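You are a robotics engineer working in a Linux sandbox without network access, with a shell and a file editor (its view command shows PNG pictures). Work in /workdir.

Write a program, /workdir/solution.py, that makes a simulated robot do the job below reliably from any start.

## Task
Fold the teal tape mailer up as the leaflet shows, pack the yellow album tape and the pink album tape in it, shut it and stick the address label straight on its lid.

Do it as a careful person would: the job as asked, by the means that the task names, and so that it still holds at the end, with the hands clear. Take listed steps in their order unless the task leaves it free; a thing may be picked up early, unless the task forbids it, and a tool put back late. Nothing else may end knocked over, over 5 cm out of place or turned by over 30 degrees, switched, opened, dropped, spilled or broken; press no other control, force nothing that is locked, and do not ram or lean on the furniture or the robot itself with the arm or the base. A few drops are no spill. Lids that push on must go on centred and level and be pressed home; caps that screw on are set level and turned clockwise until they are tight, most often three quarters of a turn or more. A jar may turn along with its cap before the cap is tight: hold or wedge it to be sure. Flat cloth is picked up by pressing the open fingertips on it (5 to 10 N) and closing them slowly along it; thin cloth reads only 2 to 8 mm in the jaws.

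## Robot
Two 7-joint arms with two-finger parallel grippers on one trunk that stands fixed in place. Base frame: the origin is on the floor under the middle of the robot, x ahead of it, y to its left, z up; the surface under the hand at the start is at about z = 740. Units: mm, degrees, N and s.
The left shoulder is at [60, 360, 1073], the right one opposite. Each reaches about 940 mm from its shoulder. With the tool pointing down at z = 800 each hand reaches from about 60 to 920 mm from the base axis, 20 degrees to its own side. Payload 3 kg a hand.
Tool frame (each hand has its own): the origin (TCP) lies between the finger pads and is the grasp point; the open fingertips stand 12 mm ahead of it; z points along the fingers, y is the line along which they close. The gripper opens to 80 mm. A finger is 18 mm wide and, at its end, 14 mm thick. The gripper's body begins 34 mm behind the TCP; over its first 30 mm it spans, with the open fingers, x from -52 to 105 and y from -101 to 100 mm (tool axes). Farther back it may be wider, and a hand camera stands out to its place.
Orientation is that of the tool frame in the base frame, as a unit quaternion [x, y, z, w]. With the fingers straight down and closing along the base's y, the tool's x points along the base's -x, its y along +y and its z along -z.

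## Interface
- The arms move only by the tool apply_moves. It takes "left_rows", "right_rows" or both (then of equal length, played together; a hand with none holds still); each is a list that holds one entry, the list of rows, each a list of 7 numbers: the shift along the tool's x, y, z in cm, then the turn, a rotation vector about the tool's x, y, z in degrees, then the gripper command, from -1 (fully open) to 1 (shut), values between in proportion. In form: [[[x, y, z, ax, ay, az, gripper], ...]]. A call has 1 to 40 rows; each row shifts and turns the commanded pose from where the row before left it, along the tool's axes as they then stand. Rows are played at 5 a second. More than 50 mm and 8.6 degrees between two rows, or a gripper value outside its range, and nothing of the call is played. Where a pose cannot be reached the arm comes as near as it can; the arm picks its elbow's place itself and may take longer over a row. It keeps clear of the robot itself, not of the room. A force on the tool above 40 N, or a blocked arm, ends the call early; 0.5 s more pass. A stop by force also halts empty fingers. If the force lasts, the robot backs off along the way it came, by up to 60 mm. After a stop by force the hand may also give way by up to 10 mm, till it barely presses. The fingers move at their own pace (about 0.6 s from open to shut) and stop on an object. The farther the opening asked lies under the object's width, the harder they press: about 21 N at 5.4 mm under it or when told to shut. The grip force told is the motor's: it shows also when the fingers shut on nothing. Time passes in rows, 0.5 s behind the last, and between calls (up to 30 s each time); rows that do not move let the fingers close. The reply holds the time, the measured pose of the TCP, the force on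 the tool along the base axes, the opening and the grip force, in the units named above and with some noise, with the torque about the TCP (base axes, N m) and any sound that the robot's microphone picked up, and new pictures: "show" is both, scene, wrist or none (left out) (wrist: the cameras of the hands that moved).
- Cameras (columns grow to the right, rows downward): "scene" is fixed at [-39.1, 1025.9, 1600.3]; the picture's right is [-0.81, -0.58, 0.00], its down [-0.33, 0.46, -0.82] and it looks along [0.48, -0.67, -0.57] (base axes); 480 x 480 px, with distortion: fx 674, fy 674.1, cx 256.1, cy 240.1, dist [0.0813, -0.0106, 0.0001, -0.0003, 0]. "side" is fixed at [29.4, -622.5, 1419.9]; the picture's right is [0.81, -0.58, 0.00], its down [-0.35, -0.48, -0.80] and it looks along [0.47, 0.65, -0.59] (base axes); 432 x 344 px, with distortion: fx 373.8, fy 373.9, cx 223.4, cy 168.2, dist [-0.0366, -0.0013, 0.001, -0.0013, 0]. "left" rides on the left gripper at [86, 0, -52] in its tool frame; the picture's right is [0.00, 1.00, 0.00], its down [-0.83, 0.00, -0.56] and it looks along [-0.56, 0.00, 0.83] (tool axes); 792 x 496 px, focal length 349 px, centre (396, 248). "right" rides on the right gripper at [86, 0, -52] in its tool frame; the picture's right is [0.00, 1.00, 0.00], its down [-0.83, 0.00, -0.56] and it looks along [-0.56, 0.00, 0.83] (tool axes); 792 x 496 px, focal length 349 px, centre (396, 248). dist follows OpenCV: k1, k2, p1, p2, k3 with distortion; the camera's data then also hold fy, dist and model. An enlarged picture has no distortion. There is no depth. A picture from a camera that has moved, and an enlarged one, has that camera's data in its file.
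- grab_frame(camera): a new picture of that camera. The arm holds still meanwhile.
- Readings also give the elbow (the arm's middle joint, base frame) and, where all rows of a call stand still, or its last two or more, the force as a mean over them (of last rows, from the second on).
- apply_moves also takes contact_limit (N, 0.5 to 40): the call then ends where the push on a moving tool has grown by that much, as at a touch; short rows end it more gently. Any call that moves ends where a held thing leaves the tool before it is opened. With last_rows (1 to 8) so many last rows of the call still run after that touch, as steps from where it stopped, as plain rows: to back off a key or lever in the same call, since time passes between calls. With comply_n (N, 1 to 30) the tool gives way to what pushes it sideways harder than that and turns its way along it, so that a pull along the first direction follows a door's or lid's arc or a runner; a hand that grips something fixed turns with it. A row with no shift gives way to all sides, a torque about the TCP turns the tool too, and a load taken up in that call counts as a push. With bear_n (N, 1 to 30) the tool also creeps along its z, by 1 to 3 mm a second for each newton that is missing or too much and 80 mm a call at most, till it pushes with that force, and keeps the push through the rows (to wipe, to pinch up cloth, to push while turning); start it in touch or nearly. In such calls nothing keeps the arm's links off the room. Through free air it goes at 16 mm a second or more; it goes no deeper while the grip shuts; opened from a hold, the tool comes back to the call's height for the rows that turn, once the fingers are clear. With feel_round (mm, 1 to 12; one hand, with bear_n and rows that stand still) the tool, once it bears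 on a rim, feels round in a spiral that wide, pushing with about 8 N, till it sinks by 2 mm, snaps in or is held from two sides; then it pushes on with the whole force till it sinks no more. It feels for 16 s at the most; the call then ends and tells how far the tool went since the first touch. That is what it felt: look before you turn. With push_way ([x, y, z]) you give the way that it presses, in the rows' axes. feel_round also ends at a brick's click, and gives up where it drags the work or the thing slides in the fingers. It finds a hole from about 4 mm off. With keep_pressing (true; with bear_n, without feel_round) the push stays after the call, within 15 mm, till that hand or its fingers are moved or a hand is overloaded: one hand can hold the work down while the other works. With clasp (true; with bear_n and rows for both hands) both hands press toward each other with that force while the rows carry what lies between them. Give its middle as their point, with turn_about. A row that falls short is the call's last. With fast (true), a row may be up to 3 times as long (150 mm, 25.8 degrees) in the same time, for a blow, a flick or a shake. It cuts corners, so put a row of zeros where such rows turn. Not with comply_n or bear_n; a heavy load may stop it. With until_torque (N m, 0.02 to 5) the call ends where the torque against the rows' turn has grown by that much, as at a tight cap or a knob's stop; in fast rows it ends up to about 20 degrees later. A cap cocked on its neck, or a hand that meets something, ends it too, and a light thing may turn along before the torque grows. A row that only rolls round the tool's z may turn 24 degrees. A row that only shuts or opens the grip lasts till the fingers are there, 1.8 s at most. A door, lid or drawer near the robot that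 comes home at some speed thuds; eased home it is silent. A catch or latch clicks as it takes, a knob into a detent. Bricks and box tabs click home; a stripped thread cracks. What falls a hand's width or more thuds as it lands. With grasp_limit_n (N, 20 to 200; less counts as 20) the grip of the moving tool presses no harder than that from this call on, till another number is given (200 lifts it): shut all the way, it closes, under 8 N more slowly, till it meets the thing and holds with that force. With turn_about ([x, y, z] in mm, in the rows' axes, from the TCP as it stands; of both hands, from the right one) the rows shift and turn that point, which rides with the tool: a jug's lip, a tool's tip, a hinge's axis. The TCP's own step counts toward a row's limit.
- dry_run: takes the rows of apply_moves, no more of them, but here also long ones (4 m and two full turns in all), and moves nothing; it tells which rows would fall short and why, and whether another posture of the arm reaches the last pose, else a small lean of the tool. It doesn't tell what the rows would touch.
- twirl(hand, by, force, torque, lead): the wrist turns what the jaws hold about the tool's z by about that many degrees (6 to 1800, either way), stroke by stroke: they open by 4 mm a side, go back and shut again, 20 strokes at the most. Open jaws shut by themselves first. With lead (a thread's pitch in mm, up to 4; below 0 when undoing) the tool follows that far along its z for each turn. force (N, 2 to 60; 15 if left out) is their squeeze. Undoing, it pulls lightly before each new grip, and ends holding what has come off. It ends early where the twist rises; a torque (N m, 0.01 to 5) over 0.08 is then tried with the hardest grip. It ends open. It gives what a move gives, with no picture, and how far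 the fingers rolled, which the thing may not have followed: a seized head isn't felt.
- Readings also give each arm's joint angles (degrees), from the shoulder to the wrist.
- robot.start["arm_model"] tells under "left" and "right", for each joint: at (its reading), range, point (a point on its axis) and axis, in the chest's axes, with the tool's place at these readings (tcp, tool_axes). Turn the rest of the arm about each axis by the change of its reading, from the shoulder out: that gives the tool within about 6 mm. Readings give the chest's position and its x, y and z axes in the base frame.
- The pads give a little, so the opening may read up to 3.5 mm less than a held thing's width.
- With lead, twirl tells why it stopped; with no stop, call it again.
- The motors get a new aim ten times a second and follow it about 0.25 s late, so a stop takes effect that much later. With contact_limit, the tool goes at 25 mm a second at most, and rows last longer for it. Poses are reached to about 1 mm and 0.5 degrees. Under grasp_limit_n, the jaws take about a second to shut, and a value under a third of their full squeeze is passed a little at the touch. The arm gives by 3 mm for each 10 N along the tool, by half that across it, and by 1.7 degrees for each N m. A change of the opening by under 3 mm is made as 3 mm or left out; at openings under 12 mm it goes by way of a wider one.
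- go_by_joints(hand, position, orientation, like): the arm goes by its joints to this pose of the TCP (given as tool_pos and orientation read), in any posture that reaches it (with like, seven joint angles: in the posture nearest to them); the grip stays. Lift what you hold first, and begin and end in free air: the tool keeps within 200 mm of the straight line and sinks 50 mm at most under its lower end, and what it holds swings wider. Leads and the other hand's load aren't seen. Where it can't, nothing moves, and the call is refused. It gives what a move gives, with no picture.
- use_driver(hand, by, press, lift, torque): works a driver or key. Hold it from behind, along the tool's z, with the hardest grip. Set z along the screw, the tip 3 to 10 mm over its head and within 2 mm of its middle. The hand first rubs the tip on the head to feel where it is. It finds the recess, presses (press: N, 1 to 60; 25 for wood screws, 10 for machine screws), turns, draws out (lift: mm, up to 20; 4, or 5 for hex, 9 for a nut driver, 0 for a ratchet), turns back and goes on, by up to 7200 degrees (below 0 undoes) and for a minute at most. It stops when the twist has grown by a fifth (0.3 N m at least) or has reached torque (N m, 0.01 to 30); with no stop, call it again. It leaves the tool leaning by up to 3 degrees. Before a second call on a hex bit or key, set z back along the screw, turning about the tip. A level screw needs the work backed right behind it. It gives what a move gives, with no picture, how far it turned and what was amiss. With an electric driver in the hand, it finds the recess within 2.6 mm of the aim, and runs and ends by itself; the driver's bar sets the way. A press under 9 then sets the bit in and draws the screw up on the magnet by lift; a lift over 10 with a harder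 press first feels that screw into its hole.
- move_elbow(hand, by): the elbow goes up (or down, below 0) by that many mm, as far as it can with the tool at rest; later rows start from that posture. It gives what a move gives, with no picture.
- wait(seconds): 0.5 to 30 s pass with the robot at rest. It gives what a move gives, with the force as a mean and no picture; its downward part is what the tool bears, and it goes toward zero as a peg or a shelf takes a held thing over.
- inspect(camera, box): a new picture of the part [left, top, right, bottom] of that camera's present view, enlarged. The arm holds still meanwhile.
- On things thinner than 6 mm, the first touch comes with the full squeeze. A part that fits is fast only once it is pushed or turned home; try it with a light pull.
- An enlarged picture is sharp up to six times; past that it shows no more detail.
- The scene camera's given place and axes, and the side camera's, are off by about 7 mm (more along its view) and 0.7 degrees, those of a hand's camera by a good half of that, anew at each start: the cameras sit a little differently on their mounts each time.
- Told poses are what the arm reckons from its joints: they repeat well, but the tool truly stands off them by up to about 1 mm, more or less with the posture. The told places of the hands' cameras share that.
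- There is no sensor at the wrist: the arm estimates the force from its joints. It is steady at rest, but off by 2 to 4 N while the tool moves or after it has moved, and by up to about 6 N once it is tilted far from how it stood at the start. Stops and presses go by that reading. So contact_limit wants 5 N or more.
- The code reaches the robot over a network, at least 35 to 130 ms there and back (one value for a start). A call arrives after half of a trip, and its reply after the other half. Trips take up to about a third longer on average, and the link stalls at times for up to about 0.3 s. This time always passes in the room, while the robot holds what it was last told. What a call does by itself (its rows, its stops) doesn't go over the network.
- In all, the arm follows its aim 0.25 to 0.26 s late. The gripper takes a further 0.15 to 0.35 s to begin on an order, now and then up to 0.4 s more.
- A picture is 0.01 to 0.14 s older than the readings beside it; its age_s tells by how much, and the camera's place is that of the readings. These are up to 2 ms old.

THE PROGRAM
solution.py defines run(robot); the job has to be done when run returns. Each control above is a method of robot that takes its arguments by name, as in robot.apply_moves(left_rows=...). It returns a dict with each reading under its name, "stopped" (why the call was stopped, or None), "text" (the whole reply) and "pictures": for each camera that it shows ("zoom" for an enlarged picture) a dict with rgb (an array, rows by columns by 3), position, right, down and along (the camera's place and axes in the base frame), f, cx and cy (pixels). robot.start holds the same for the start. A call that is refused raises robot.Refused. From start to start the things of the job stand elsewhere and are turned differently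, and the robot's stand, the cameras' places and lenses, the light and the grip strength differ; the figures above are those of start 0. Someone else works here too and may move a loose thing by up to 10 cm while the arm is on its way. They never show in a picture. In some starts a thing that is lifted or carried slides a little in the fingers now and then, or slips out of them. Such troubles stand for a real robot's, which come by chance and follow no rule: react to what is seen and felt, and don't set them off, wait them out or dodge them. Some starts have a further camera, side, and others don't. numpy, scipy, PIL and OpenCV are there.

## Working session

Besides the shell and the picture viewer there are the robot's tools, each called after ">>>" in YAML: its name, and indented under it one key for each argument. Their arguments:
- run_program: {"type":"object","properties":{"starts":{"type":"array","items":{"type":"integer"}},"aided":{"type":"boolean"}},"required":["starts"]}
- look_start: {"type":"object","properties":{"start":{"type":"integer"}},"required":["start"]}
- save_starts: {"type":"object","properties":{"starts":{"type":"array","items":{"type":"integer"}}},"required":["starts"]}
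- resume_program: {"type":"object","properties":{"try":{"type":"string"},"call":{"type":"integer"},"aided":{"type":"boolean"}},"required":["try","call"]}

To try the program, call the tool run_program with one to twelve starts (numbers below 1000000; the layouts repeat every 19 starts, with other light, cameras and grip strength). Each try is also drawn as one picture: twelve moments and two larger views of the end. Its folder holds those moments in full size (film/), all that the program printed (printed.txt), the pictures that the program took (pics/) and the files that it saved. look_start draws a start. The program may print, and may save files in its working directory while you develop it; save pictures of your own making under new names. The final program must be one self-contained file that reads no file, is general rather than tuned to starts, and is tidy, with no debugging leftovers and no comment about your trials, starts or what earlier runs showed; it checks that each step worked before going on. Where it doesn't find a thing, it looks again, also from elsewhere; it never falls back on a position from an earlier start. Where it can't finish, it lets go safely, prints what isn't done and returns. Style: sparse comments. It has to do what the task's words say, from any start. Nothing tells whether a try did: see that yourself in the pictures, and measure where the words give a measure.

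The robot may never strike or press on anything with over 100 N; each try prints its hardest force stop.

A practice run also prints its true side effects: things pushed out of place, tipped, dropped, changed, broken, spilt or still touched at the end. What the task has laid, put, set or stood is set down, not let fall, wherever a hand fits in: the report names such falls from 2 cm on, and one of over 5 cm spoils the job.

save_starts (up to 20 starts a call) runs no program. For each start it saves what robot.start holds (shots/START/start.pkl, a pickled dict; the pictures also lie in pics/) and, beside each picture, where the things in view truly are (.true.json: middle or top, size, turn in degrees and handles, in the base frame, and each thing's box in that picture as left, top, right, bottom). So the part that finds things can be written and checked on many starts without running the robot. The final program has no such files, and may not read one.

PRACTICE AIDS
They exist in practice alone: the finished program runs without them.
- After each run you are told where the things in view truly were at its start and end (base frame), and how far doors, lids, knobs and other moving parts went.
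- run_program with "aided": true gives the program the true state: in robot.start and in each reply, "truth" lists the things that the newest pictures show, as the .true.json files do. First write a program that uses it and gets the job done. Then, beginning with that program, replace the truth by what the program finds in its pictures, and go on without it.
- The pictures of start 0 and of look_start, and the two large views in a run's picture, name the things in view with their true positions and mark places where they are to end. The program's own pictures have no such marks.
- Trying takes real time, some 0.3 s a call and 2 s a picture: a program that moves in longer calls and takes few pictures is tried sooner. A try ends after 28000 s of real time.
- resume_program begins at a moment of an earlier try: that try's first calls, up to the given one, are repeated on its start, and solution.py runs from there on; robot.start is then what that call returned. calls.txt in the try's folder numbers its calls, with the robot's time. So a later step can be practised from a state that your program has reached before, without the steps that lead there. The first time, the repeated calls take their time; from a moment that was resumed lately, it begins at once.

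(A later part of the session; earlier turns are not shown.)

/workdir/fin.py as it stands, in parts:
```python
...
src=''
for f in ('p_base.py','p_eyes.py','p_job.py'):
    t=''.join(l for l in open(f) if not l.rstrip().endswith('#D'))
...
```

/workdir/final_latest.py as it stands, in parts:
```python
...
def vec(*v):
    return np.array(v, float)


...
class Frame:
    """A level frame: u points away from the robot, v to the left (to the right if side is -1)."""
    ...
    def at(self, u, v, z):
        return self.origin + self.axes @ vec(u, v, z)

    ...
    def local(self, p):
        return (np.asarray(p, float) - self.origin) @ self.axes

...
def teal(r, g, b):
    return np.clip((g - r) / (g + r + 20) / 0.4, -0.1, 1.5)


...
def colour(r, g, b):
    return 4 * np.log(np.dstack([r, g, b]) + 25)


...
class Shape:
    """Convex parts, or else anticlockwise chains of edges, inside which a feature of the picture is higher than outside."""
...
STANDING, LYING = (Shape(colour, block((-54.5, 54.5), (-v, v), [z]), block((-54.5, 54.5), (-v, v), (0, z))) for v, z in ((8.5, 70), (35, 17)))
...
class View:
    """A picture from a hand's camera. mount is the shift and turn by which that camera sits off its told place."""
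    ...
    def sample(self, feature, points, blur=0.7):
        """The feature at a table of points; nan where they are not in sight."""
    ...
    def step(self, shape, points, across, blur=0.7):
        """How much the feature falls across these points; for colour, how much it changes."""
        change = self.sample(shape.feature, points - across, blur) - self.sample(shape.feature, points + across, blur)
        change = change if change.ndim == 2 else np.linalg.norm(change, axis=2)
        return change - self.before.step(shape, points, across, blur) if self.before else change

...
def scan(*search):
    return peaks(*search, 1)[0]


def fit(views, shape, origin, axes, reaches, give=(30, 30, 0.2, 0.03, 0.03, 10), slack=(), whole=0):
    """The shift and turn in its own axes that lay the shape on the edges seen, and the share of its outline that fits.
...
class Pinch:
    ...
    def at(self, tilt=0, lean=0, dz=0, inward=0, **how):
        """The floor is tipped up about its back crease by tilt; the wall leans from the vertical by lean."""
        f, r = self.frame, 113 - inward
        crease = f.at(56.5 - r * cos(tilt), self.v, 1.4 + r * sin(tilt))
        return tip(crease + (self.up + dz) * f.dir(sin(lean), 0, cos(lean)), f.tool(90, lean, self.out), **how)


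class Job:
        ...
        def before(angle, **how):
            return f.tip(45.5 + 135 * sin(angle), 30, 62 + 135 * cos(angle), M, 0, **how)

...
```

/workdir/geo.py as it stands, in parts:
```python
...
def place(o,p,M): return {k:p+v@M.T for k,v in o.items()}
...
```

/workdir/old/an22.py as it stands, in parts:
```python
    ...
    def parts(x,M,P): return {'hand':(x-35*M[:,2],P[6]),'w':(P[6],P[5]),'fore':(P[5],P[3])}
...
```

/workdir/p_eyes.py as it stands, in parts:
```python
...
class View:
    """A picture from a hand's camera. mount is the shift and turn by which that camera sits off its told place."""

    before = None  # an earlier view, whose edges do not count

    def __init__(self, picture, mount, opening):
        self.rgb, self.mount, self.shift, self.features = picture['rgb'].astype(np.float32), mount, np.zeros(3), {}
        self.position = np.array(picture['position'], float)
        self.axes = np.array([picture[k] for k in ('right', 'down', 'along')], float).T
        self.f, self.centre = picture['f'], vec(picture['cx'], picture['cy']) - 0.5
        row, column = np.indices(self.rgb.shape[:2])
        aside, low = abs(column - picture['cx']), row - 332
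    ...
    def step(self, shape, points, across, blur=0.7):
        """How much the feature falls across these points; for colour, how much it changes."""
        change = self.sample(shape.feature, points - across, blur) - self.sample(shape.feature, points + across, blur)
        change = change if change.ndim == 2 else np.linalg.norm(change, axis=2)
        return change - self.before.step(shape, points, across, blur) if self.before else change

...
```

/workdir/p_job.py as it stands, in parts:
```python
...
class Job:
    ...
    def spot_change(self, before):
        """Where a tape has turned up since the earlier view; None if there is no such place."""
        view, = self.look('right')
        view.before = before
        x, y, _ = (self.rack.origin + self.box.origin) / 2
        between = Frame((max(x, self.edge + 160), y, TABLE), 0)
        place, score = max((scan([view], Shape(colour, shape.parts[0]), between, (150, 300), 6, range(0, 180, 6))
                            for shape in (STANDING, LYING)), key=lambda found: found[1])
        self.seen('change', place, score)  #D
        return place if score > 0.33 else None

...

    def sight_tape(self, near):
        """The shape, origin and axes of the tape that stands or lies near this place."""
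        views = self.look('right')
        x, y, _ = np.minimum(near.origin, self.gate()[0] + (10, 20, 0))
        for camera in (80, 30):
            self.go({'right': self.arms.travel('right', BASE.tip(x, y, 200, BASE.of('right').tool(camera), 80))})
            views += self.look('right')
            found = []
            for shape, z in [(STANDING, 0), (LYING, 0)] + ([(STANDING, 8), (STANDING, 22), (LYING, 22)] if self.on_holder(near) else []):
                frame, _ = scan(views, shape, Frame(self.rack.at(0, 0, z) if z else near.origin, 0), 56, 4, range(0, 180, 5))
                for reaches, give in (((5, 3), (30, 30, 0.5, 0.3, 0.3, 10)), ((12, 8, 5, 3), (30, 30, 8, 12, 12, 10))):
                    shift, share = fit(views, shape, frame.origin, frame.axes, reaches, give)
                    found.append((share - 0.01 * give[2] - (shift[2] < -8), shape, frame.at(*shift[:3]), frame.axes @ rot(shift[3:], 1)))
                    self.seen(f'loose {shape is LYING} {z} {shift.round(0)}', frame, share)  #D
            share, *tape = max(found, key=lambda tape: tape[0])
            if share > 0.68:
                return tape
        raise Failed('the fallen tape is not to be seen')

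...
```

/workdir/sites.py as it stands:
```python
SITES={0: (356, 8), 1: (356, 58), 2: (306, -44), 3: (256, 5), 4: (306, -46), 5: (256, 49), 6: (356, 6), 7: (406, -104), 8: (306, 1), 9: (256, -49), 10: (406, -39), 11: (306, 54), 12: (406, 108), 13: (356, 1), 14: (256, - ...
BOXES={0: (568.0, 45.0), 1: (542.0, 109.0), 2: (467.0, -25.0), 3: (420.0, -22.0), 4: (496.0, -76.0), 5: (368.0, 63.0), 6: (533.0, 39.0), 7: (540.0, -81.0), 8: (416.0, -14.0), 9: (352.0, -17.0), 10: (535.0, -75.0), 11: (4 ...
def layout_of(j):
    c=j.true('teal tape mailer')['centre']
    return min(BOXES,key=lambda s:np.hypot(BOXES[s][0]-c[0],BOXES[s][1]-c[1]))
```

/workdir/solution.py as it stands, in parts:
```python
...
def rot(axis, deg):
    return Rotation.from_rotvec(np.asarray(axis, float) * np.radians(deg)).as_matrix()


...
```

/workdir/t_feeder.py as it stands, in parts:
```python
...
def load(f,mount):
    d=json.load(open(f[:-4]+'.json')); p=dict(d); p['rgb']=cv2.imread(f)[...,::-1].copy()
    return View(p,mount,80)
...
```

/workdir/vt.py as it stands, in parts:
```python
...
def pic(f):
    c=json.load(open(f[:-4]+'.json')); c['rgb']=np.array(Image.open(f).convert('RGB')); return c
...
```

View /workdir/v/a.png

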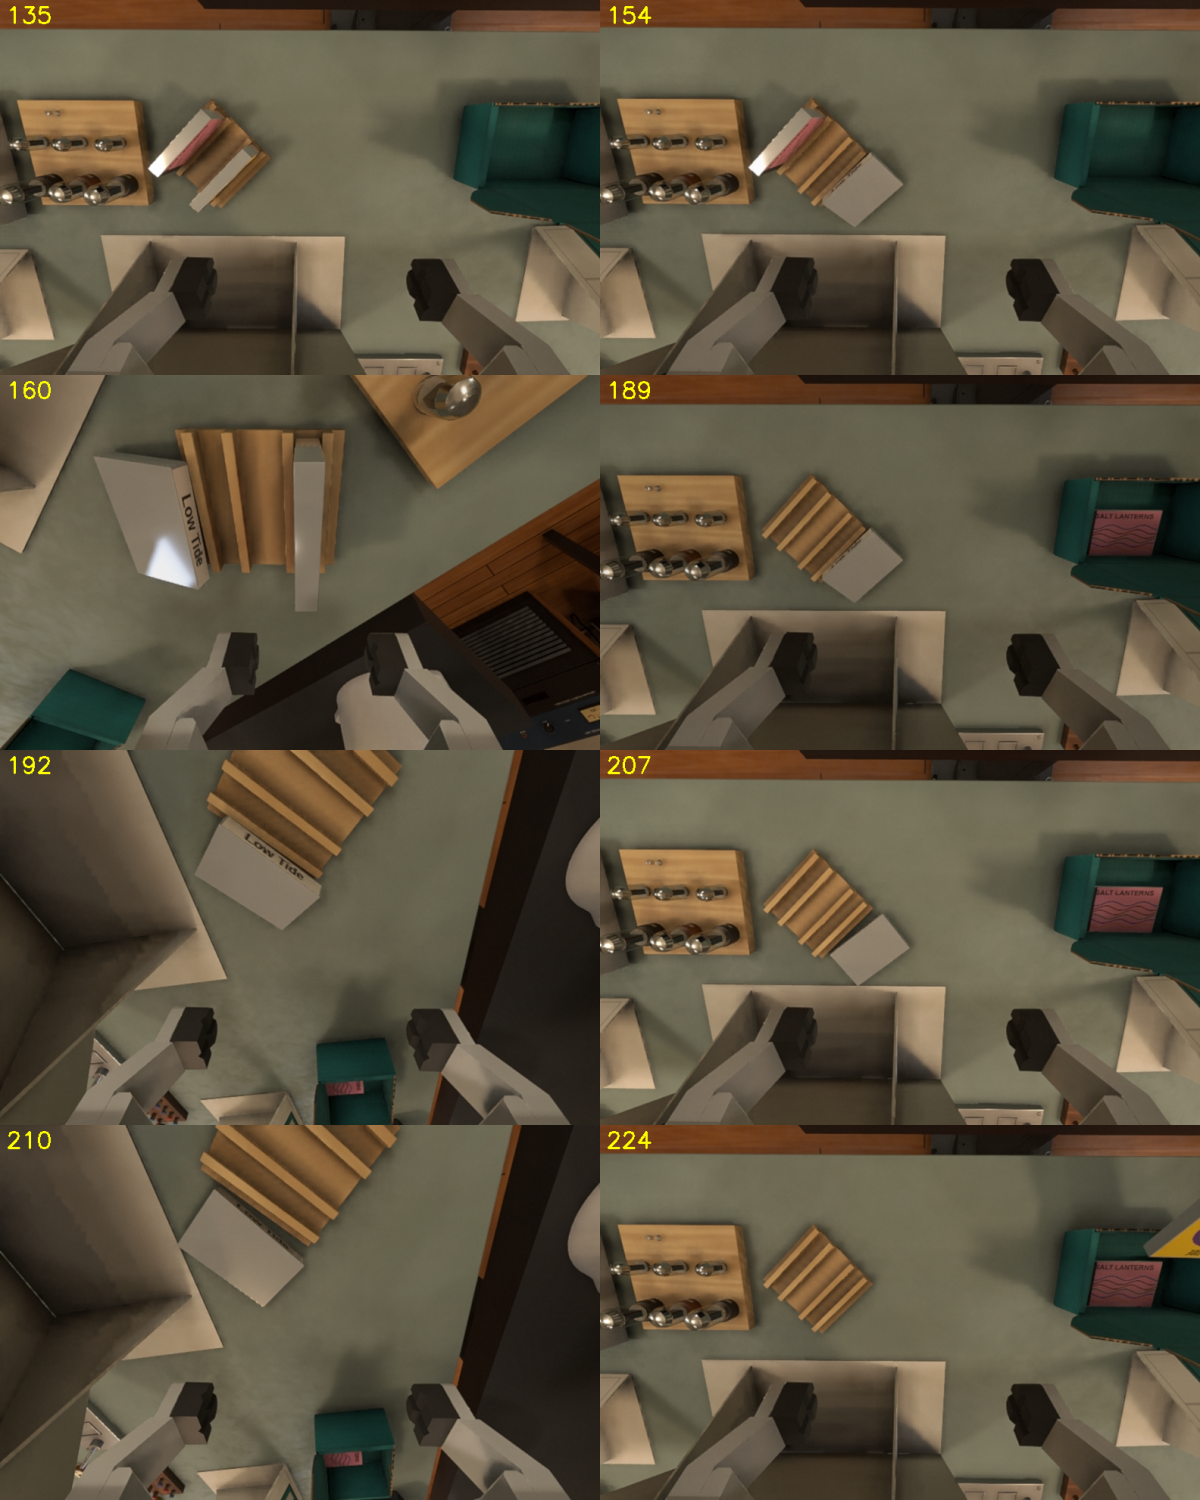

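```bash
cd /workdir && nproc && cat > t_chg2.py <<'E'
from vt import *
from multiprocessing import Pool
T,S=pickle.load(open('set.pkl','rb'))
C=[]
for f in sorted(glob.glob('runs/*/snaps.pkl')):
    d=os.path.dirname(f); sn=pickle.load(open(f,'rb'))
    fs=[g for g in sorted(glob.glob(d+'/pics/*.png'),key=lambda g:int(os.path.basename(g).split('_')[0])) if not os.path.basename(g).startswith('000') and g[-8:] in('left.png','ight.png')]
    if not any(s['line']=='spot_change' for s in sn) or len(fs)<len(sn): continue
    fs=fs[len(fs)-len(sn):]; b=None
    for s,g in zip(sn,fs):
        if s['line'] in('pack_tape','bring','experiment') and s['cam']=='right': b=g
        if s['line']=='spot_change' and b and 'right' in g: C.append((b,g,s['box'][0],s['mount']))
z=np.zeros(6)
d='runs/146_start259/pics/'
C+=[(d+'130_right.png',d+n+'_right.png',vec(477,148,740),z) for n in('150','165')]
d='runs/147_start270/pics/'
C+=[(d+'133_right.png',d+n+'_right.png',vec(440,-10,740),z) for n in('153','168')]
d='runs/147_start262/pics/'
e,l=SITES[262%19]; x=max(e+72,min(440,e+165)); B=vec(x,max(l+40,-45,371-x),740)
C+=[(d+'135_right.png',d+'154_right.png',B,z),(d+'188_right.png',d+'207_right.png',B,z),(d+'188_right.png',d+'189_right.png',B,z)]
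def off_mailer(r,g,b):
    return np.where(cv2.blur(teal(r,g,b),(11,11))[...,None]>0.35,np.nan,colour(r,g,b))
def step2(self,shape,points,across,blur=0.7):
    change=self.sample(shape.feature,points-across,blur)-self.sample(shape.feature,points+across,blur)
    change=change if change.ndim==2 else np.linalg.norm(change,axis=2)
    return change-1.25*self.before.step(shape,points,across,blur) if self.before else change
step1=View.step
def one(c):
    b,g,box,m=c; st=int(g.split('start')[1].split('/')[0]); e=SITES[st%19][0]
    v=View(pic(g),m,80); v.before=View(pic(b),m,80); mid=(T[st%19][:2]+box[:2])/2; out=[]
    for ft,stp in((colour,step1),(off_mailer,step1),(off_mailer,step2)):
        View.step=stp; r=[]
        for o in (0,3):
            f,sc=max((scan([v],Shape(ft,sh.parts[0]),Frame((max(mid[0],e+160)+o,mid[1]+o,740),0),(150,300),6,range(0,180,6)) for sh in(STANDING,LYING)),key=lambda q:q[1])
            r.append(sc)
        out.append((round(float(min(r)),2),round(float(max(r)),2),int(f.origin[0]-box[0]),int(f.origin[1]-box[1])))
    return out,g[5:17]+g[-14:-10]
if __name__=='__main__':
    with Pool(2) as p: R=sorted(p.map(one,C))
    print(len(R))
    for o,g in R: print(g,*['%.2f-%.2f@%d,%d'%q for q in o])
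E
time python3 t_chg2.py; cat t_loose.py
```

```text
2
49
147_start262/189 0.03-0.04@-82,50 0.03-0.03@157,-525 0.01-0.01@85,-15
143_start235/200 0.07-0.07@34,-18 0.07-0.07@-43,41 0.02-0.02@196,-150
122_start183/178 0.09-0.11@70,-37 0.06-0.06@-61,22 0.01-0.01@-31,58
116_start183/177 0.12-0.14@28,-31 0.10-0.10@-55,52 0.01-0.02@148,-427
115_start184/060 0.13-0.15@97,-446 0.13-0.15@97,-446 0.03-0.03@37,-8
115_start184/098 0.18-0.20@199,75 0.18-0.19@103,-440 0.08-0.09@223,81
143_start235/215 0.19-0.20@226,-300 0.26-0.28@-55,59 0.12-0.14@-55,-18
146_start259/165 0.19-0.21@140,-386 0.23-0.29@68,-368 0.12-0.12@86,111
143_start235/230 0.19-0.21@232,-300 0.18-0.21@232,-300 0.09-0.11@232,-300
093_start118/176 0.20-0.20@112,-406 0.20-0.20@112,-406 0.07-0.13@112,-436
146_start259/150 0.21-0.24@-52,-26 0.34-0.35@-16,51 0.19-0.23@-16,51
115_start184/079 0.24-0.24@103,-440 0.24-0.24@103,-440 0.07-0.11@103,-494
147_start270/168 0.28-0.31@35,-26 0.21-0.22@-37,-326 0.12-0.12@-73,-266
147_start270/153 0.29-0.31@35,-26 0.23-0.24@-37,-326 0.12-0.12@-67,-308
104_start165/157 0.44-0.46@108,-479 0.44-0.46@108,-479 0.37-0.46@108,-479
115_start184/030 0.45-0.46@79,-476 0.45-0.46@79,-476 0.42-0.42@115,-440
115_start186/030 0.49-0.50@7,-459 0.49-0.50@7,-459 0.39-0.42@25,-447
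115_start185/030 0.52-0.54@-80,-369 0.50-0.54@-80,-369 0.39-0.41@-80,-369
117_start183/168 0.60-0.61@113,-403 0.60-0.61@113,-403 0.52-0.53@113,-403
117_start183/152 0.60-0.62@119,-384 0.60-0.62@119,-384 0.52-0.53@119,-402
147_start262/207 0.61-0.64@79,-375 0.61-0.64@79,-375 0.57-0.60@79,-375
116_start183/152 0.63-0.64@125,-385 0.63-0.64@125,-385 0.59-0.61@113,-409
121_start183/152 0.63-0.64@137,-403 0.61-0.64@53,-355 0.55-0.59@167,-391
119_start183/152 0.64-0.65@137,-402 0.62-0.64@53,-354 0.54-0.57@185,-414
118_start183/152 0.65-0.66@137,-414 0.65-0.66@137,-414 0.63-0.64@113,-402
095_start118/176 0.66-0.72@19,-8 0.45-0.61@7,-344 0.37-0.54@13,-344
120_start183/152 0.69-0.70@125,-391 0.69-0.70@125,-391 0.66-0.67@125,-391
122_start183/153 0.70-0.71@143,-390 0.70-0.71@143,-390 0.67-0.71@131,-390
115_start187/030 0.73-0.74@101,-379 0.73-0.74@101,-379 0.72-0.74@101,-379
097_start114/186 0.75-0.77@-35,-191 0.75-0.77@-35,-191 0.72-0.76@-35,-191
094_start118/155 0.76-0.77@5,-178 0.76-0.77@5,-160 0.76-0.76@5,-160
115_start188/030 0.77-0.78@-13,-307 0.76-0.76@-43,-271 0.76-0.76@-43,-271
147_start262/154 0.77-0.79@73,-393 0.77-0.79@73,-393 0.76-0.78@73,-393
095_start118/156 0.78-0.78@-54,-286 0.78-0.78@-54,-286 0.76-0.77@-54,-292
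097_start114/167 0.78-0.79@-17,-257 0.78-0.79@-17,-257 0.78-0.79@-17,-257
096_start118/207 0.78-0.79@-5,-188 0.78-0.79@-5,-188 0.77-0.79@-5,-188
097_start114/149 0.79-0.79@-11,-257 0.79-0.79@-11,-257 0.79-0.79@-11,-257
096_start118/156 0.79-0.80@-48,-244 0.79-0.80@-48,-244 0.79-0.80@-48,-244
096_start118/257 0.79-0.80@-26,-160 0.74-0.76@-32,-160 0.74-0.75@-26,-160
097_start114/204 0.79-0.80@-23,-227 0.79-0.80@-23,-227 0.79-0.80@-23,-227
096_start118/182 0.79-0.80@-18,-155 0.75-0.77@-18,-155 0.75-0.77@-18,-155
144_start216/155 0.79-0.80@29,-203 0.79-0.80@29,-203 0.79-0.80@29,-203
144_start216/213 0.79-0.80@78,-251 0.79-0.80@78,-251 0.79-0.79@78,-251
096_start118/281 0.80-0.80@-85,-250 0.80-0.80@-85,-250 0.79-0.80@-85,-256
115_start188/046 0.80-0.80@-31,-295 0.76-0.77@-31,-295 0.76-0.77@-31,-295
097_start114/249 0.80-0.80@-17,-257 0.80-0.80@-17,-257 0.80-0.80@-17,-257
096_start118/232 0.80-0.80@6,-194 0.80-0.80@6,-194 0.79-0.80@6,-194
096_start118/307 0.80-0.80@28,-250 0.80-0.80@28,-250 0.79-0.80@28,-250
097_start114/223 0.80-0.80@30,-233 0.80-0.80@30,-233 0.80-0.80@30,-233
from vt import *
d=sys.argv[1]; o=D('data/'+d); S=o.snaps; ims=[]
files=o.files[-len(S):]
for k,s in enumerate(S):
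    if s['line']=='sight_tape' and k+1<len(S) and S[k+1]['line']=='sight_tape' and S[k-1]['line']!='sight_tape':
        views=[View(pic(files[i]),S[i]['mount'],S[i]['w']) for i in(k,k+1)]
        T=[t for t in S[k+1]['truth'] if 'yellow' in t['name']]
        c=T[0]['centre'] if T else (385,-196); near=Frame((c[0]+5,c[1]-5,740),0); print(k,[(t['centre'],t['yaw'],t['tilt']) for t in T])
        best=None
        for shape in(STANDING,LYING):
            f,sc=scan(views,shape,near,40,4,range(0,180,5))
            for reaches,give in(((5,3),(30,30,.5,.3,.3,10)),((9,5,3),(30,30,4,5,5,10)),((14,9,5,3),(30,30,10,15,15,10))):
                x,sh=fit(views,shape,f.origin,f.axes,reaches,give)
                print('   ',shape is LYING,f'{sc:.2f}',f.at(*x[:3]).round(0),round(f.yaw+x[5]),x[3:5].round(0),f'{sh:.2f}')
                if best is None or sh>best[0]: best=(sh,shape,f.at(*x[:3]),f.axes@rot(x[3:],1))
        for v in views:
            im=draw(v,*best[1:],k=2); u,w=(v.pixels(best[2]+20*Z)*2).astype(int); im=np.pad(im,((250,250),(250,250),(0,0)))
            ims.append(im[w+50:w+450,u+50:u+450])
sheet(ims,min(4,len(ims)))
real	5m46.809s
user	8m34.230s
sys	1m24.201s
```

```bash
cd /workdir && cat > t_chg3.py <<'E'
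from t_chg2 import *
hard='235/215 259/165 235/230 118/176 259/150 184/079 184/098 270/168 270/153 165/157 184/030 186/030 185/030 183/168 262/207'.split()
def mk(k):
    def step(self,shape,points,across,blur=0.7):
        change=self.sample(shape.feature,points-across,blur)-self.sample(shape.feature,points+across,blur)
        change=change if change.ndim==2 else np.linalg.norm(change,axis=2)
        return change-k*self.before.step(shape,points,across,blur) if self.before else change
    return step
def one(c):
    b,g,box,m=c; st=int(g.split('start')[1].split('/')[0]); e=SITES[st%19][0]
    v=View(pic(g),m,80); v.before=View(pic(b),m,80); mid=(T[st%19][:2]+box[:2])/2; out=[]
    for k in(1.25,1.5,1.8):
        View.step=mk(k); r=[]
        for o in (0,3):
            f,sc=max((scan([v],Shape(colour,sh.parts[0]),Frame((max(mid[0],e+160)+o,mid[1]+o,740),0),(150,300),6,range(0,180,6)) for sh in(STANDING,LYING)),key=lambda q:q[1])
            r.append(sc)
        out.append((round(float(min(r)),2),round(float(max(r)),2),int(f.origin[0]-box[0]),int(f.origin[1]-box[1])))
    return out,g[5:17]+g[-14:-10]
with Pool(2) as p: R=sorted(p.map(one,[c for c in C if c[1][14:17]+c[1][-14:-10] in hard]))
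for o,g in R: print(g,*['%.2f-%.2f@%d,%d'%q for q in o])
E
time python3 t_chg3.py
```

```text
146_start259/165 0.06-0.06@146,-278 0.03-0.04@134,-422 0.03-0.03@194,-458
146_start259/150 0.07-0.07@140,-296 0.03-0.03@152,-422 0.02-0.03@152,-422
115_start184/079 0.07-0.11@103,-494 0.03-0.06@205,-434 0.02-0.02@205,-434
093_start118/176 0.07-0.13@112,-436 0.05-0.08@112,-436 0.04-0.04@118,-430
115_start184/098 0.08-0.10@199,69 0.02-0.03@127,-434 0.01-0.02@127,-434
143_start235/215 0.08-0.12@232,-300 0.06-0.08@100,-480 0.05-0.06@238,-156
143_start235/230 0.09-0.11@232,-300 0.06-0.08@100,-480 0.04-0.05@136,-486
147_start270/168 0.12-0.14@119,-8 0.06-0.07@-79,-260 0.02-0.02@89,-68
147_start270/153 0.13-0.15@119,-8 0.06-0.07@119,-8 0.04-0.04@119,-38
104_start165/157 0.37-0.46@108,-479 0.36-0.42@108,-479 0.36-0.38@144,-509
115_start185/030 0.39-0.41@-110,-465 0.30-0.37@-110,-465 0.22-0.32@-110,-465
115_start186/030 0.39-0.42@25,-447 0.33-0.35@25,-447 0.26-0.27@7,-417
115_start184/030 0.42-0.42@115,-440 0.35-0.40@109,-422 0.34-0.37@109,-422
117_start183/168 0.52-0.53@113,-403 0.42-0.44@119,-403 0.33-0.36@113,-403
147_start262/207 0.57-0.60@79,-375 0.53-0.56@79,-375 0.48-0.51@79,-375
095_start118/176 0.65-0.70@19,-8 0.63-0.67@19,-8 0.61-0.64@19,-8
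real	1m49.917s
user	2m49.979s
sys	0m37.731s
```

```bash
cd /workdir && cat > t_270e.py <<'E'
from vt import *
d='runs/147_start270/pics/'
box=Frame((440,-10,740),0.5); ims=[]
for ns in(('154','156','159'),('169','171','174')):
    views=[View(pic(d+n+'_right.png'),np.zeros(6),80) for n in ns]
    for k in(2,3):
        found=[]
        for shape in(STANDING,LYING):
            frame,_=scan(views[:k],shape,Frame((478,-33,740),0),56,4,range(0,180,5))
            for reaches,give in(((5,3),(30,30,.5,.3,.3,10)),((12,8,5,3),(30,30,8,12,12,10))):
                shift,share=fit(views[:k],shape,frame.origin,frame.axes,reaches,give)
                found.append((round(share-0.01*give[2]-(shift[2]<-8),2),shape is LYING,box.local(frame.at(*shift[:3])).round(0).tolist(),frame.yaw))
        print(ns[0],k,sorted(found)[::-1])
E
python3 t_270e.py
```

```text
154 2 [(np.float64(0.69), False, [38.0, 32.0, 0.0], 80), (np.float64(0.67), False, [49.0, 34.0, -1.0], 80), (np.float64(0.64), True, [-4.0, 14.0, -0.0], 95), (np.float64(0.59), True, [-4.0, 10.0, 3.0], 95)]
154 3 [(np.float64(0.72), True, [-2.0, 14.0, 0.0], 90), (np.float64(0.67), False, [38.0, 32.0, 1.0], 80), (np.float64(0.66), True, [-2.0, 14.0, 2.0], 90), (np.float64(0.62), False, [47.0, 36.0, -2.0], 80)]
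169 2 [(np.float64(0.64), False, [42.0, 33.0, -1.0], 80), (np.float64(0.61), True, [-5.0, 20.0, -1.0], 90), (np.float64(0.59), False, [47.0, 25.0, 5.0], 80), (np.float64(0.56), True, [-1.0, 18.0, -1.0], 90)]
169 3 [(np.float64(0.73), False, [38.0, 34.0, -1.0], 80), (np.float64(0.68), True, [-2.0, 14.0, 0.0], 90), (np.float64(0.63), False, [49.0, 39.0, -4.0], 80), (np.float64(0.62), True, [-2.0, 13.0, 2.0], 90)]
```

```bash
cd /workdir && python3 - <<'E'
import re
def sub(f,a,b):
    s=open(f).read(); assert s.count(a)==1,(f,a,s.count(a)); open(f,'w').write(s.replace(a,b))
sub('p_eyes.py',"return change - self.before.step(shape, points, across, blur) if self.before else change",
 "return change - 1.5 * self.before.step(shape, points, across, blur) if self.before else change")
sub('p_eyes.py',"before = None  # an earlier view, whose edges do not count","before = None  # an earlier view, whose edges count against those of this one")
sub('p_job.py',"return place if score > 0.33 else None","return place if score > 0.2 else None")
sub('p_job.py',"""    def sight_tape(self, near):""","""    def on_mailer(self, place):
        return max(abs(self.box.local(place.origin)[:2]) - (62, 90)) < 0

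    def sight_tape(self, near):""")
sub('p_job.py',"""                    found.append((share - 0.01 * give[2] - (shift[2] < -8), shape, frame.at(*shift[:3]), frame.axes @ rot(shift[3:], 1)))
""","""                    merit = 0 if shift[2] < -8 or self.on_mailer(frame) else share - 0.01 * give[2]
                    found.append((merit, shape, frame.at(*shift[:3]), frame.axes @ rot(shift[3:], 1)))
""")
sub('p_job.py',"""            share, *tape = max(found, key=lambda tape: tape[0])
            if share > 0.68:""","""            merit, *tape = max(found, key=lambda tape: tape[0])
            if merit > 0.68:""")
E
python3 fin.py && diff old/final_147.py solution.py; python3 -m pyflakes solution.py 2>/dev/null; awk '{ if (length($0)>m) m=length($0) } END {print m}' solution.py
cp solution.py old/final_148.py
```

```text
unused in teal {'b'}
unused in wood {'b'}
1252 lines; longest 145
299c299
<     before = None  # an earlier view, whose edges do not count
---
>     before = None  # an earlier view, whose edges count against those of this one
334c334
<         return change - self.before.step(shape, points, across, blur) if self.before else change
---
>         return change - 1.5 * self.before.step(shape, points, across, blur) if self.before else change
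885c885
<         return place if score > 0.33 else None
---
>         return place if score > 0.2 else None
889a890,892
>     def on_mailer(self, place):
>         return max(abs(self.box.local(place.origin)[:2]) - (62, 90)) < 0
> 
902,904c905,908
<                     found.append((share - 0.01 * give[2] - (shift[2] < -8), shape, frame.at(*shift[:3]), frame.axes @ rot(shift[3:], 1)))
<             share, *tape = max(found, key=lambda tape: tape[0])
<             if share > 0.68:
---
>                     merit = 0 if shift[2] < -8 or self.on_mailer(frame) else share - 0.01 * give[2]
>                     found.append((merit, shape, frame.at(*shift[:3]), frame.axes @ rot(shift[3:], 1)))
>             merit, *tape = max(found, key=lambda tape: tape[0])
>             if merit > 0.68:
145
```

>>> run_program:
  starts: [270,259,262,245]

```text
start 270: the program ran to its end; ended at 512 s after 225 calls; force stops 0; side effects: none; picture: runs/148_start270/film.png
truly, at the start (base frame, mm): teal tape mailer middle [496.0, -76.0, 741.0], turned -85.0 degrees; yellow album tape middle [464.0, -345.0, 783.0], turned 172.0 degrees; teal tape mailer inside top [500.0, -75.0, 743.0], turned -85.0 degrees; pink album tape middle [454.0, -415.0, 783.0], turned 172.0 degrees; address label middle [415.0, 279.0, 815.0], turned -87.0 degrees; tape holder middle [459.0, -380.0, 751.0], turned 172.0 degrees; teal tape mailer left front ear middle [401.0, 27.0, 741.0], turned to -0.0 degrees (shut 90.0, open 0.0); power tube middle [535.0, -557.0, 794.0], turned -90.0 degrees; teal tape mailer left wall top middle [483.0, 77.0, 741.0], turned to 0.0 degrees (shut 90.0, open 0.0); teal tape mailer left outer wall middle [486.0, 43.0, 741.0], turned to -0.0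 degrees (shut 90.0, open 0.0); teal tape mailer left inner wall middle [480.0, 110.0, 741.0], turned to 0.0 degrees (shut 90.0, open 0.0); pickup leaflet middle [726.0, -420.0, 873.0], turned 90.0 degrees; preamp tube middle [470.0, -557.0, 780.0], turned -90.0 degrees; teal tape mailer right inner wall middle [511.0, -261.0, 741.0], turned to 0.0 degrees (shut 90.0, open 0.0); teal tape mailer right wall top middle [508.0, -228.0, 741.0], turned to 0.0 degrees (shut 90.0, open 0.0); teal tape mailer front wall middle [409.0, -83.0, 741.0], turned to 0.0 degrees (shut 90.0, open 0.0)
truly, at the end (base frame, mm): teal tape mailer middle [437.0, -44.0, 741.0], turned -89.0 degrees; yellow album tape middle [457.0, -42.0, 751.0], turned -89.0 degrees; teal tape mailer inside top [441.0, -44.0, 743.0], turned -89.0 degrees; pink album tape middle [456.0, -41.0, 768.0], turned -89.0 degrees; address label middle [439.0, -61.0, 802.0], turned -90.0 degrees; teal tape mailer left wall top middle [437.0, 41.0, 803.0], turned to 83.0 degrees (shut 90.0, open 0.0); teal tape mailer right wall top middle [438.0, -129.0, 803.0], turned to 84.0 degrees (shut 90.0, open 0.0); label feeder middle [453.0, 281.0, 777.0], turned -87.0 degrees; teal tape mailer left outer wall middle [436.0, 44.0, 772.0], turned to 89.6 degrees (shut 90.0, open 0.0); teal tape mailer left front ear middle [405.0, 41.0, 771.0], turned to 89.5 degrees (shut 90.0, open 0.0); teal tape mailer right outer wall middle [438.0, -133.0, 772.0], turned to 89.6 degrees (shut 90.0, open 0.0); teal tape mailer right front ear middle [406.0, -130.0, 771.0], turned to 89.5 degrees (shut 90.0, open 0.0); teal tape mailer left lid wing middle [437.0, 30.0, 778.0], turned to 96.9 degrees (shut 90.0, open 0.0); teal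 tape mailer left inner wall middle [437.0, 37.0, 773.0], turned to 96.3 degrees (shut 90.0, open 0.0); teal tape mailer right lid wing middle [439.0, -118.0, 778.0], turned to 98.0 degrees (shut 90.0, open 0.0); teal tape mailer right inner wall middle [438.0, -126.0, 773.0], turned to 95.3 degrees (shut 90.0, open 0.0)
truly, parts that move: teal tape mailer left front ear turns from 90 (shut) to 0 (open) degrees: -0 at the start, -2.4 to 150.8 on the way, 89.5 at the end; teal tape mailer left wall top turns from 90 (shut) to 0 (open) degrees: 0 at the start, 0 to 99 on the way, 83 at the end; teal tape mailer left outer wall turns from 90 (shut) to 0 (open) degrees: -0 at the start, -0 to 90.4 on the way, 89.6 at the end; teal tape mailer left inner wall turns from 90 (shut) to 0 (open) degrees: 0 at the start, 0 to 117.1 on the way, 96.3 at the end; teal tape mailer right inner wall turns from 90 (shut) to 0 (open) degrees: 0 at the start, 0 to 120.3 on the way, 95.3 at the end; teal tape mailer right wall top turns from 90 (shut) to 0 (open) degrees: 0 at the start, 0 to 84.2 on the way, 84 at the end; teal tape mailer front wall turns from 90 (shut) to 0 (open) degrees: 0 at the start, -31.9 to 92.4 on the way, 89.3 at the end; teal tape mailer right front ear turns from 90 (shut) to 0 (open) degrees: -0 at the start, -0 to 143.6 on the way, 89.5 at the end
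The mailer is folded, packed, shut and labelled.

start 259: the program ran to its end; ended at 520 s after 222 calls; force stops 0; side effects: none; picture: runs/148_start259/film.png
truly, at the start (base frame, mm): teal tape mailer middle [551.0, 123.0, 741.0], turned -100.0 degrees; yellow album tape middle [571.0, -224.0, 783.0], turned -109.0 degrees; teal tape mailer inside top [554.0, 123.0, 743.0], turned -100.0 degrees; pink album tape middle [637.0, -247.0, 783.0], turned -109.0 degrees; address label middle [545.0, 454.0, 815.0], turned -82.0 degrees; tape holder middle [604.0, -236.0, 751.0], turned -109.0 degrees; power tube middle [635.0, -407.0, 794.0], turned -90.0 degrees; pickup leaflet middle [826.0, -270.0, 873.0], turned 90.0 degrees; preamp tube middle [570.0, -407.0, 780.0], turned -90.0 degrees; rectifier tube middle [635.0, -465.0, 788.0], turned -90.0 degrees; preamp tube middle [570.0, -465.0, 780.0], turned -90.0 degrees; label feeder middle [583.0, 459.0, 777.0], turned -82.0 degrees; tube block middle [590.0, -465.0, 750.0], turned -90.0 degrees; teal tape mailer right inner wall middle [518.0, -60.0, 741.0], turned to 0.0 degrees (shut 90.0, open 0.0); power tube middle [635.0, -523.0, 794.0], turned -90.0 degrees; teal tape mailer right wall top middle [524.0, -27.0, 741.0], turned to 0.0 degrees (shut 90.0, open 0.0)
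truly, at the end (base frame, mm): teal tape mailer middle [476.0, 67.0, 741.0], turned -90.0 degrees; yellow album tape middle [496.0, 66.0, 751.0], turned -90.0 degrees; teal tape mailer inside top [480.0, 67.0, 743.0], turned -90.0 degrees; pink album tape middle [495.0, 67.0, 768.0], turned -90.0 degrees; address label middle [479.0, 48.0, 803.0], turned -90.0 degrees; teal tape mailer right wall top middle [476.0, -18.0, 803.0], turned to 80.3 degrees (shut 90.0, open 0.0); teal tape mailer right front ear middle [444.0, -18.0, 771.0], turned to 89.5 degrees (shut 90.0, open 0.0); teal tape mailer right lid wing middle [477.0, -8.0, 778.0], turned to 95.8 degrees (shut 90.0, open 0.0); teal tape mailer right outer wall middle [476.0, -22.0, 772.0], turned to 89.6 degrees (shut 90.0, open 0.0); teal tape mailer right inner wall middle [476.0, -14.0, 774.0], turned to 98.9 degrees (shut 90.0, open 0.0); teal tape mailer left wall top middle [476.0, 152.0, 803.0], turned to 84.2 degrees (shut 90.0, open 0.0); teal tape mailer right back ear middle [507.0, -18.0, 770.0], turned to 89.5 degrees (shut 90.0, open 0.0); teal tape mailer lid middle [477.0, 67.0, 800.0], turned to 91.5 degrees (shut 90.0, open 0.0); teal tape mailer left front ear middle [444.0, 152.0, 771.0], turned to 89.5 degrees (shut 90.0, open 0.0); teal tape mailer left outer wall middle [476.0, 155.0, 772.0], turned to 89.6 degrees (shut 90.0, open 0.0); teal tape mailer front wall middle [419.0, 67.0, 772.0], turned to 89.3 degrees (shut 90.0, open 0.0)
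truly, parts that move: teal tape mailer right inner wall turns from 90 (shut) to 0 (open) degrees: 0 at the start, 0 to 119.8 on the way, 98.9 at the end; teal tape mailer right wall top turns from 90 (shut) to 0 (open) degrees: 0 at the start, 0 to 80.6 on the way, 80.3 at the end; teal tape mailer left inner wall turns from 90 (shut) to 0 (open) degrees: 0 at the start, 0 to 117.6 on the way, 95 at the end; teal tape mailer left wall top turns from 90 (shut) to 0 (open) degrees: 0 at the start, 0 to 99.1 on the way, 84.2 at the end; teal tape mailer left outer wall turns from 90 (shut) to 0 (open) degrees: -0 at the start, -0 to 90.5 on the way, 89.6 at the end; teal tape mailer left front ear turns from 90 (shut) to 0 (open) degrees: -0 at the start, -0 to 153.2 on the way, 89.5 at the end; teal tape mailer front wall turns from 90 (shut) to 0 (open) degrees: 0 at the start, -31.4 to 92.4 on the way, 89.3 at the end; teal tape mailer right front ear turns from 90 (shut) to 0 (open) degrees: -0 at the start, -0 to 140.6 on the way, 89.5 at the end
The mailer is folded, packed, shut and labelled.

start 262: the program ran to its end; ended at 84 s after 42 calls; force stops 1, the hardest at 40 N; side effects: none; picture: runs/148_start262/film.png
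truly, at the start (base frame, mm): teal tape mailer middle [386.0, -57.0, 741.0], turned -97.0 degrees; yellow album tape middle [417.0, -445.0, 783.0], turned 135.0 degrees; teal tape mailer inside top [390.0, -57.0, 743.0], turned -97.0 degrees; pink album tape middle [367.0, -494.0, 783.0], turned 135.0 degrees; address label middle [274.0, 281.0, 815.0], turned -69.0 degrees; red pole magnet middle [765.0, 1.0, 759.0], turned 90.0 degrees; blue pole magnet middle [765.0, 28.0, 759.0], turned 90.0 degrees; teal tape mailer tuck flap middle [639.0, -88.0, 741.0], turned to -0.0 degrees (shut 90.0, open 0.0); blue pole magnet middle [765.0, 55.0, 759.0], turned 90.0 degrees; teal tape mailer left lid wing middle [570.0, 21.0, 741.0], turned to 0.0 degrees (shut 90.0, open 0.0); red pole magnet middle [765.0, 82.0, 759.0], turned 90.0 degrees; red pole magnet middle [805.0, 1.0, 759.0], turned 90.0 degrees; blue pole magnet middle [805.0, 28.0, 759.0], turned 90.0 degrees; teal tape mailer lid middle [558.0, -78.0, 741.0], turned to -0.0 degrees (shut 90.0, open 0.0); red pole magnet middle [805.0, 55.0, 759.0], turned 90.0 degrees; magnet block middle [785.0, 55.0, 748.0], turned 90.0 degrees
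truly, at the end (base frame, mm): teal tape mailer middle [407.0, -95.0, 793.0], turned -90.0 degrees; yellow album tape middle [417.0, -445.0, 783.0], turned 135.0 degrees; teal tape mailer inside top [410.0, -95.0, 790.0], turned -90.0 degrees; pink album tape middle [367.0, -494.0, 783.0], turned 135.0 degrees; address label middle [274.0, 281.0, 815.0], turned -69.0 degrees; teal tape mailer right front ear middle [370.0, -205.0, 871.0], turned to 0.0 degrees (shut 90.0, open 0.0); teal tape mailer front wall middle [370.0, -95.0, 871.0], turned to -5.6 degrees (shut 90.0, open 0.0); teal tape mailer right outer wall middle [407.0, -214.0, 794.0], turned to 0.0 degrees (shut 90.0, open 0.0); teal tape mailer right wall top middle [407.0, -248.0, 794.0], turned to -0.0 degrees (shut 90.0, open 0.0); teal tape mailer right inner wall middle [407.0, -282.0, 794.0], turned to -0.0 degrees (shut 90.0, open 0.0); teal tape mailer left front ear middle [371.0, 15.0, 871.0], turned to 0.0 degrees (shut 90.0, open 0.0); teal tape mailer right back ear middle [459.0, -206.0, 742.0], turned to 0.4 degrees (shut 90.0, open 0.0); teal tape mailer back wall middle [461.0, -96.0, 742.0], turned to 65.8 degrees (shut 90.0, open 0.0); teal tape mailer left outer wall middle [408.0, 24.0, 794.0], turned to 0.6 degrees (shut 90.0, open 0.0); teal tape mailer left wall top middle [409.0, 57.0, 794.0], turned to -0.0 degrees (shut 90.0, open 0.0); teal tape mailer right lid wing middle [546.0, -196.0, 742.0], turned to 0.4 degrees (shut 90.0, open 0.0)
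truly, parts that move: teal tape mailer tuck flap turns from 90 (shut) to 0 (open) degrees: -0 at the start, -0 to 0.9 on the way, 0.9 at the end; teal tape mailer left lid wing turns from 90 (shut) to 0 (open) degrees: 0 at the start, 0 to 0.3 on the way, 0.3 at the end; teal tape mailer lid turns from 90 (shut) to 0 (open) degrees: -0 at the start, -2.4 to 4 on the way, 1.1 at the end; teal tape mailer right inner wall turns from 90 (shut) to 0 (open) degrees: 0 at the start, 0 to 0 on the way, -0 at the end; teal tape mailer right wall top turns from 90 (shut) to 0 (open) degrees: 0 at the start, 0 to 0 on the way, -0 at the end; teal tape mailer right outer wall turns from 90 (shut) to 0 (open) degrees: -0 at the start, -1.1 to 0.7 on the way, 0 at the end; teal tape mailer right back ear turns from 90 (shut) to 0 (open) degrees: 0 at the start, -0.1 to 0.4 on the way, 0.4 at the end; teal tape mailer left inner wall turns from 90 (shut) to 0 (open) degrees: 0 at the start, 0 to 0 on the way, -0 at the end
Stopped: stopped in row 3 (right hand): the arm was blocked (arm near the robot's body); the commanded pose is now the measured one. Not done: folding the mailer, packing the tapes, shutting the mailer, sticking the label on.

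start 245: the program ran to its end; ended at 534 s after 261 calls; force stops 1, the hardest at 43 N; side effects: none; picture: runs/148_start245/film.png
truly, at the start (base frame, mm): teal tape mailer middle [496.0, 36.0, 741.0], turned -82.0 degrees; yellow album tape middle [452.0, -258.0, 783.0], turned -153.0 degrees; teal tape mailer inside top [500.0, 36.0, 743.0], turned -82.0 degrees; pink album tape middle [484.0, -320.0, 783.0], turned -153.0 degrees; address label middle [428.0, 400.0, 815.0], turned -96.0 degrees; pickup leaflet middle [726.0, -320.0, 873.0], turned 90.0 degrees; teal tape mailer left inner wall middle [471.0, 220.0, 741.0], turned to 0.0 degrees (shut 90.0, open 0.0); teal tape mailer left wall top middle [476.0, 187.0, 741.0], turned to 0.0 degrees (shut 90.0, open 0.0); teal tape mailer left outer wall middle [480.0, 154.0, 741.0], turned to -0.0 degrees (shut 90.0, open 0.0); teal tape mailer left back ear middle [566.0, 156.0, 741.0], turned to 0.0 degrees (shut 90.0, open 0.0); label feeder middle [466.0, 396.0, 777.0], turned -96.0 degrees; power tube middle [535.0, -457.0, 794.0], turned -90.0 degrees; teal tape mailer left front ear middle [396.0, 134.0, 741.0], turned to -0.0 degrees (shut 90.0, open 0.0); teal tape mailer left lid wing middle [654.0, 158.0, 741.0], turned to 0.0 degrees (shut 90.0, open 0.0); tape holder middle [468.0, -289.0, 751.0], turned -153.0 degrees; mailer leaflet middle [708.0, 422.0, 873.0], turned -85.0 degrees
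truly, at the end (base frame, mm): teal tape mailer middle [438.0, 24.0, 741.0], turned -90.0 degrees; yellow album tape middle [458.0, 25.0, 751.0], turned -90.0 degrees; teal tape mailer inside top [442.0, 24.0, 743.0], turned -90.0 degrees; pink album tape middle [457.0, 26.0, 768.0], turned -90.0 degrees; address label middle [438.0, 5.0, 802.0], turned -90.0 degrees; teal tape mailer right wall top middle [439.0, -61.0, 803.0], turned to 80.5 degrees (shut 90.0, open 0.0); label feeder middle [466.0, 396.0, 777.0], turned -96.0 degrees; teal tape mailer left wall top middle [438.0, 109.0, 803.0], turned to 81.1 degrees (shut 90.0, open 0.0); teal tape mailer right outer wall middle [439.0, -65.0, 772.0], turned to 89.6 degrees (shut 90.0, open 0.0); teal tape mailer right front ear middle [407.0, -62.0, 771.0], turned to 89.5 degrees (shut 90.0, open 0.0); teal tape mailer right lid wing middle [439.0, -51.0, 778.0], turned to 95.9 degrees (shut 90.0, open 0.0); teal tape mailer right inner wall middle [439.0, -58.0, 774.0], turned to 98.8 degrees (shut 90.0, open 0.0); teal tape mailer right back ear middle [470.0, -61.0, 770.0], turned to 89.5 degrees (shut 90.0, open 0.0); teal tape mailer lid middle [439.0, 24.0, 800.0], turned to 91.5 degrees (shut 90.0, open 0.0); teal tape mailer left outer wall middle [438.0, 112.0, 772.0], turned to 89.6 degrees (shut 90.0, open 0.0); tape holder middle [468.0, -289.0, 751.0], turned -153.0 degrees
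truly, parts that move: teal tape mailer left inner wall turns from 90 (shut) to 0 (open) degrees: 0 at the start, 0 to 111.3 on the way, 98.2 at the end; teal tape mailer left wall top turns from 90 (shut) to 0 (open) degrees: 0 at the start, 0 to 99.1 on the way, 81.1 at the end; teal tape mailer left outer wall turns from 90 (shut) to 0 (open) degrees: -0 at the start, -0 to 90.4 on the way, 89.6 at the end; teal tape mailer left back ear turns from 90 (shut) to 0 (open) degrees: 0 at the start, 0 to 128.3 on the way, 89.5 at the end; teal tape mailer left front ear turns from 90 (shut) to 0 (open) degrees: -0 at the start, -0 to 155.8 on the way, 89.5 at the end; teal tape mailer left lid wing turns from 90 (shut) to 0 (open) degrees: 0 at the start, -2.9 to 167.8 on the way, 97.2 at the end; teal tape mailer right inner wall turns from 90 (shut) to 0 (open) degrees: 0 at the start, 0 to 119.6 on the way, 98.8 at the end; teal tape mailer right front ear turns from 90 (shut) to 0 (open) degrees: -0 at the start, -0 to 141.6 on the way, 89.5 at the end
The mailer is folded, packed, shut and labelled.
```

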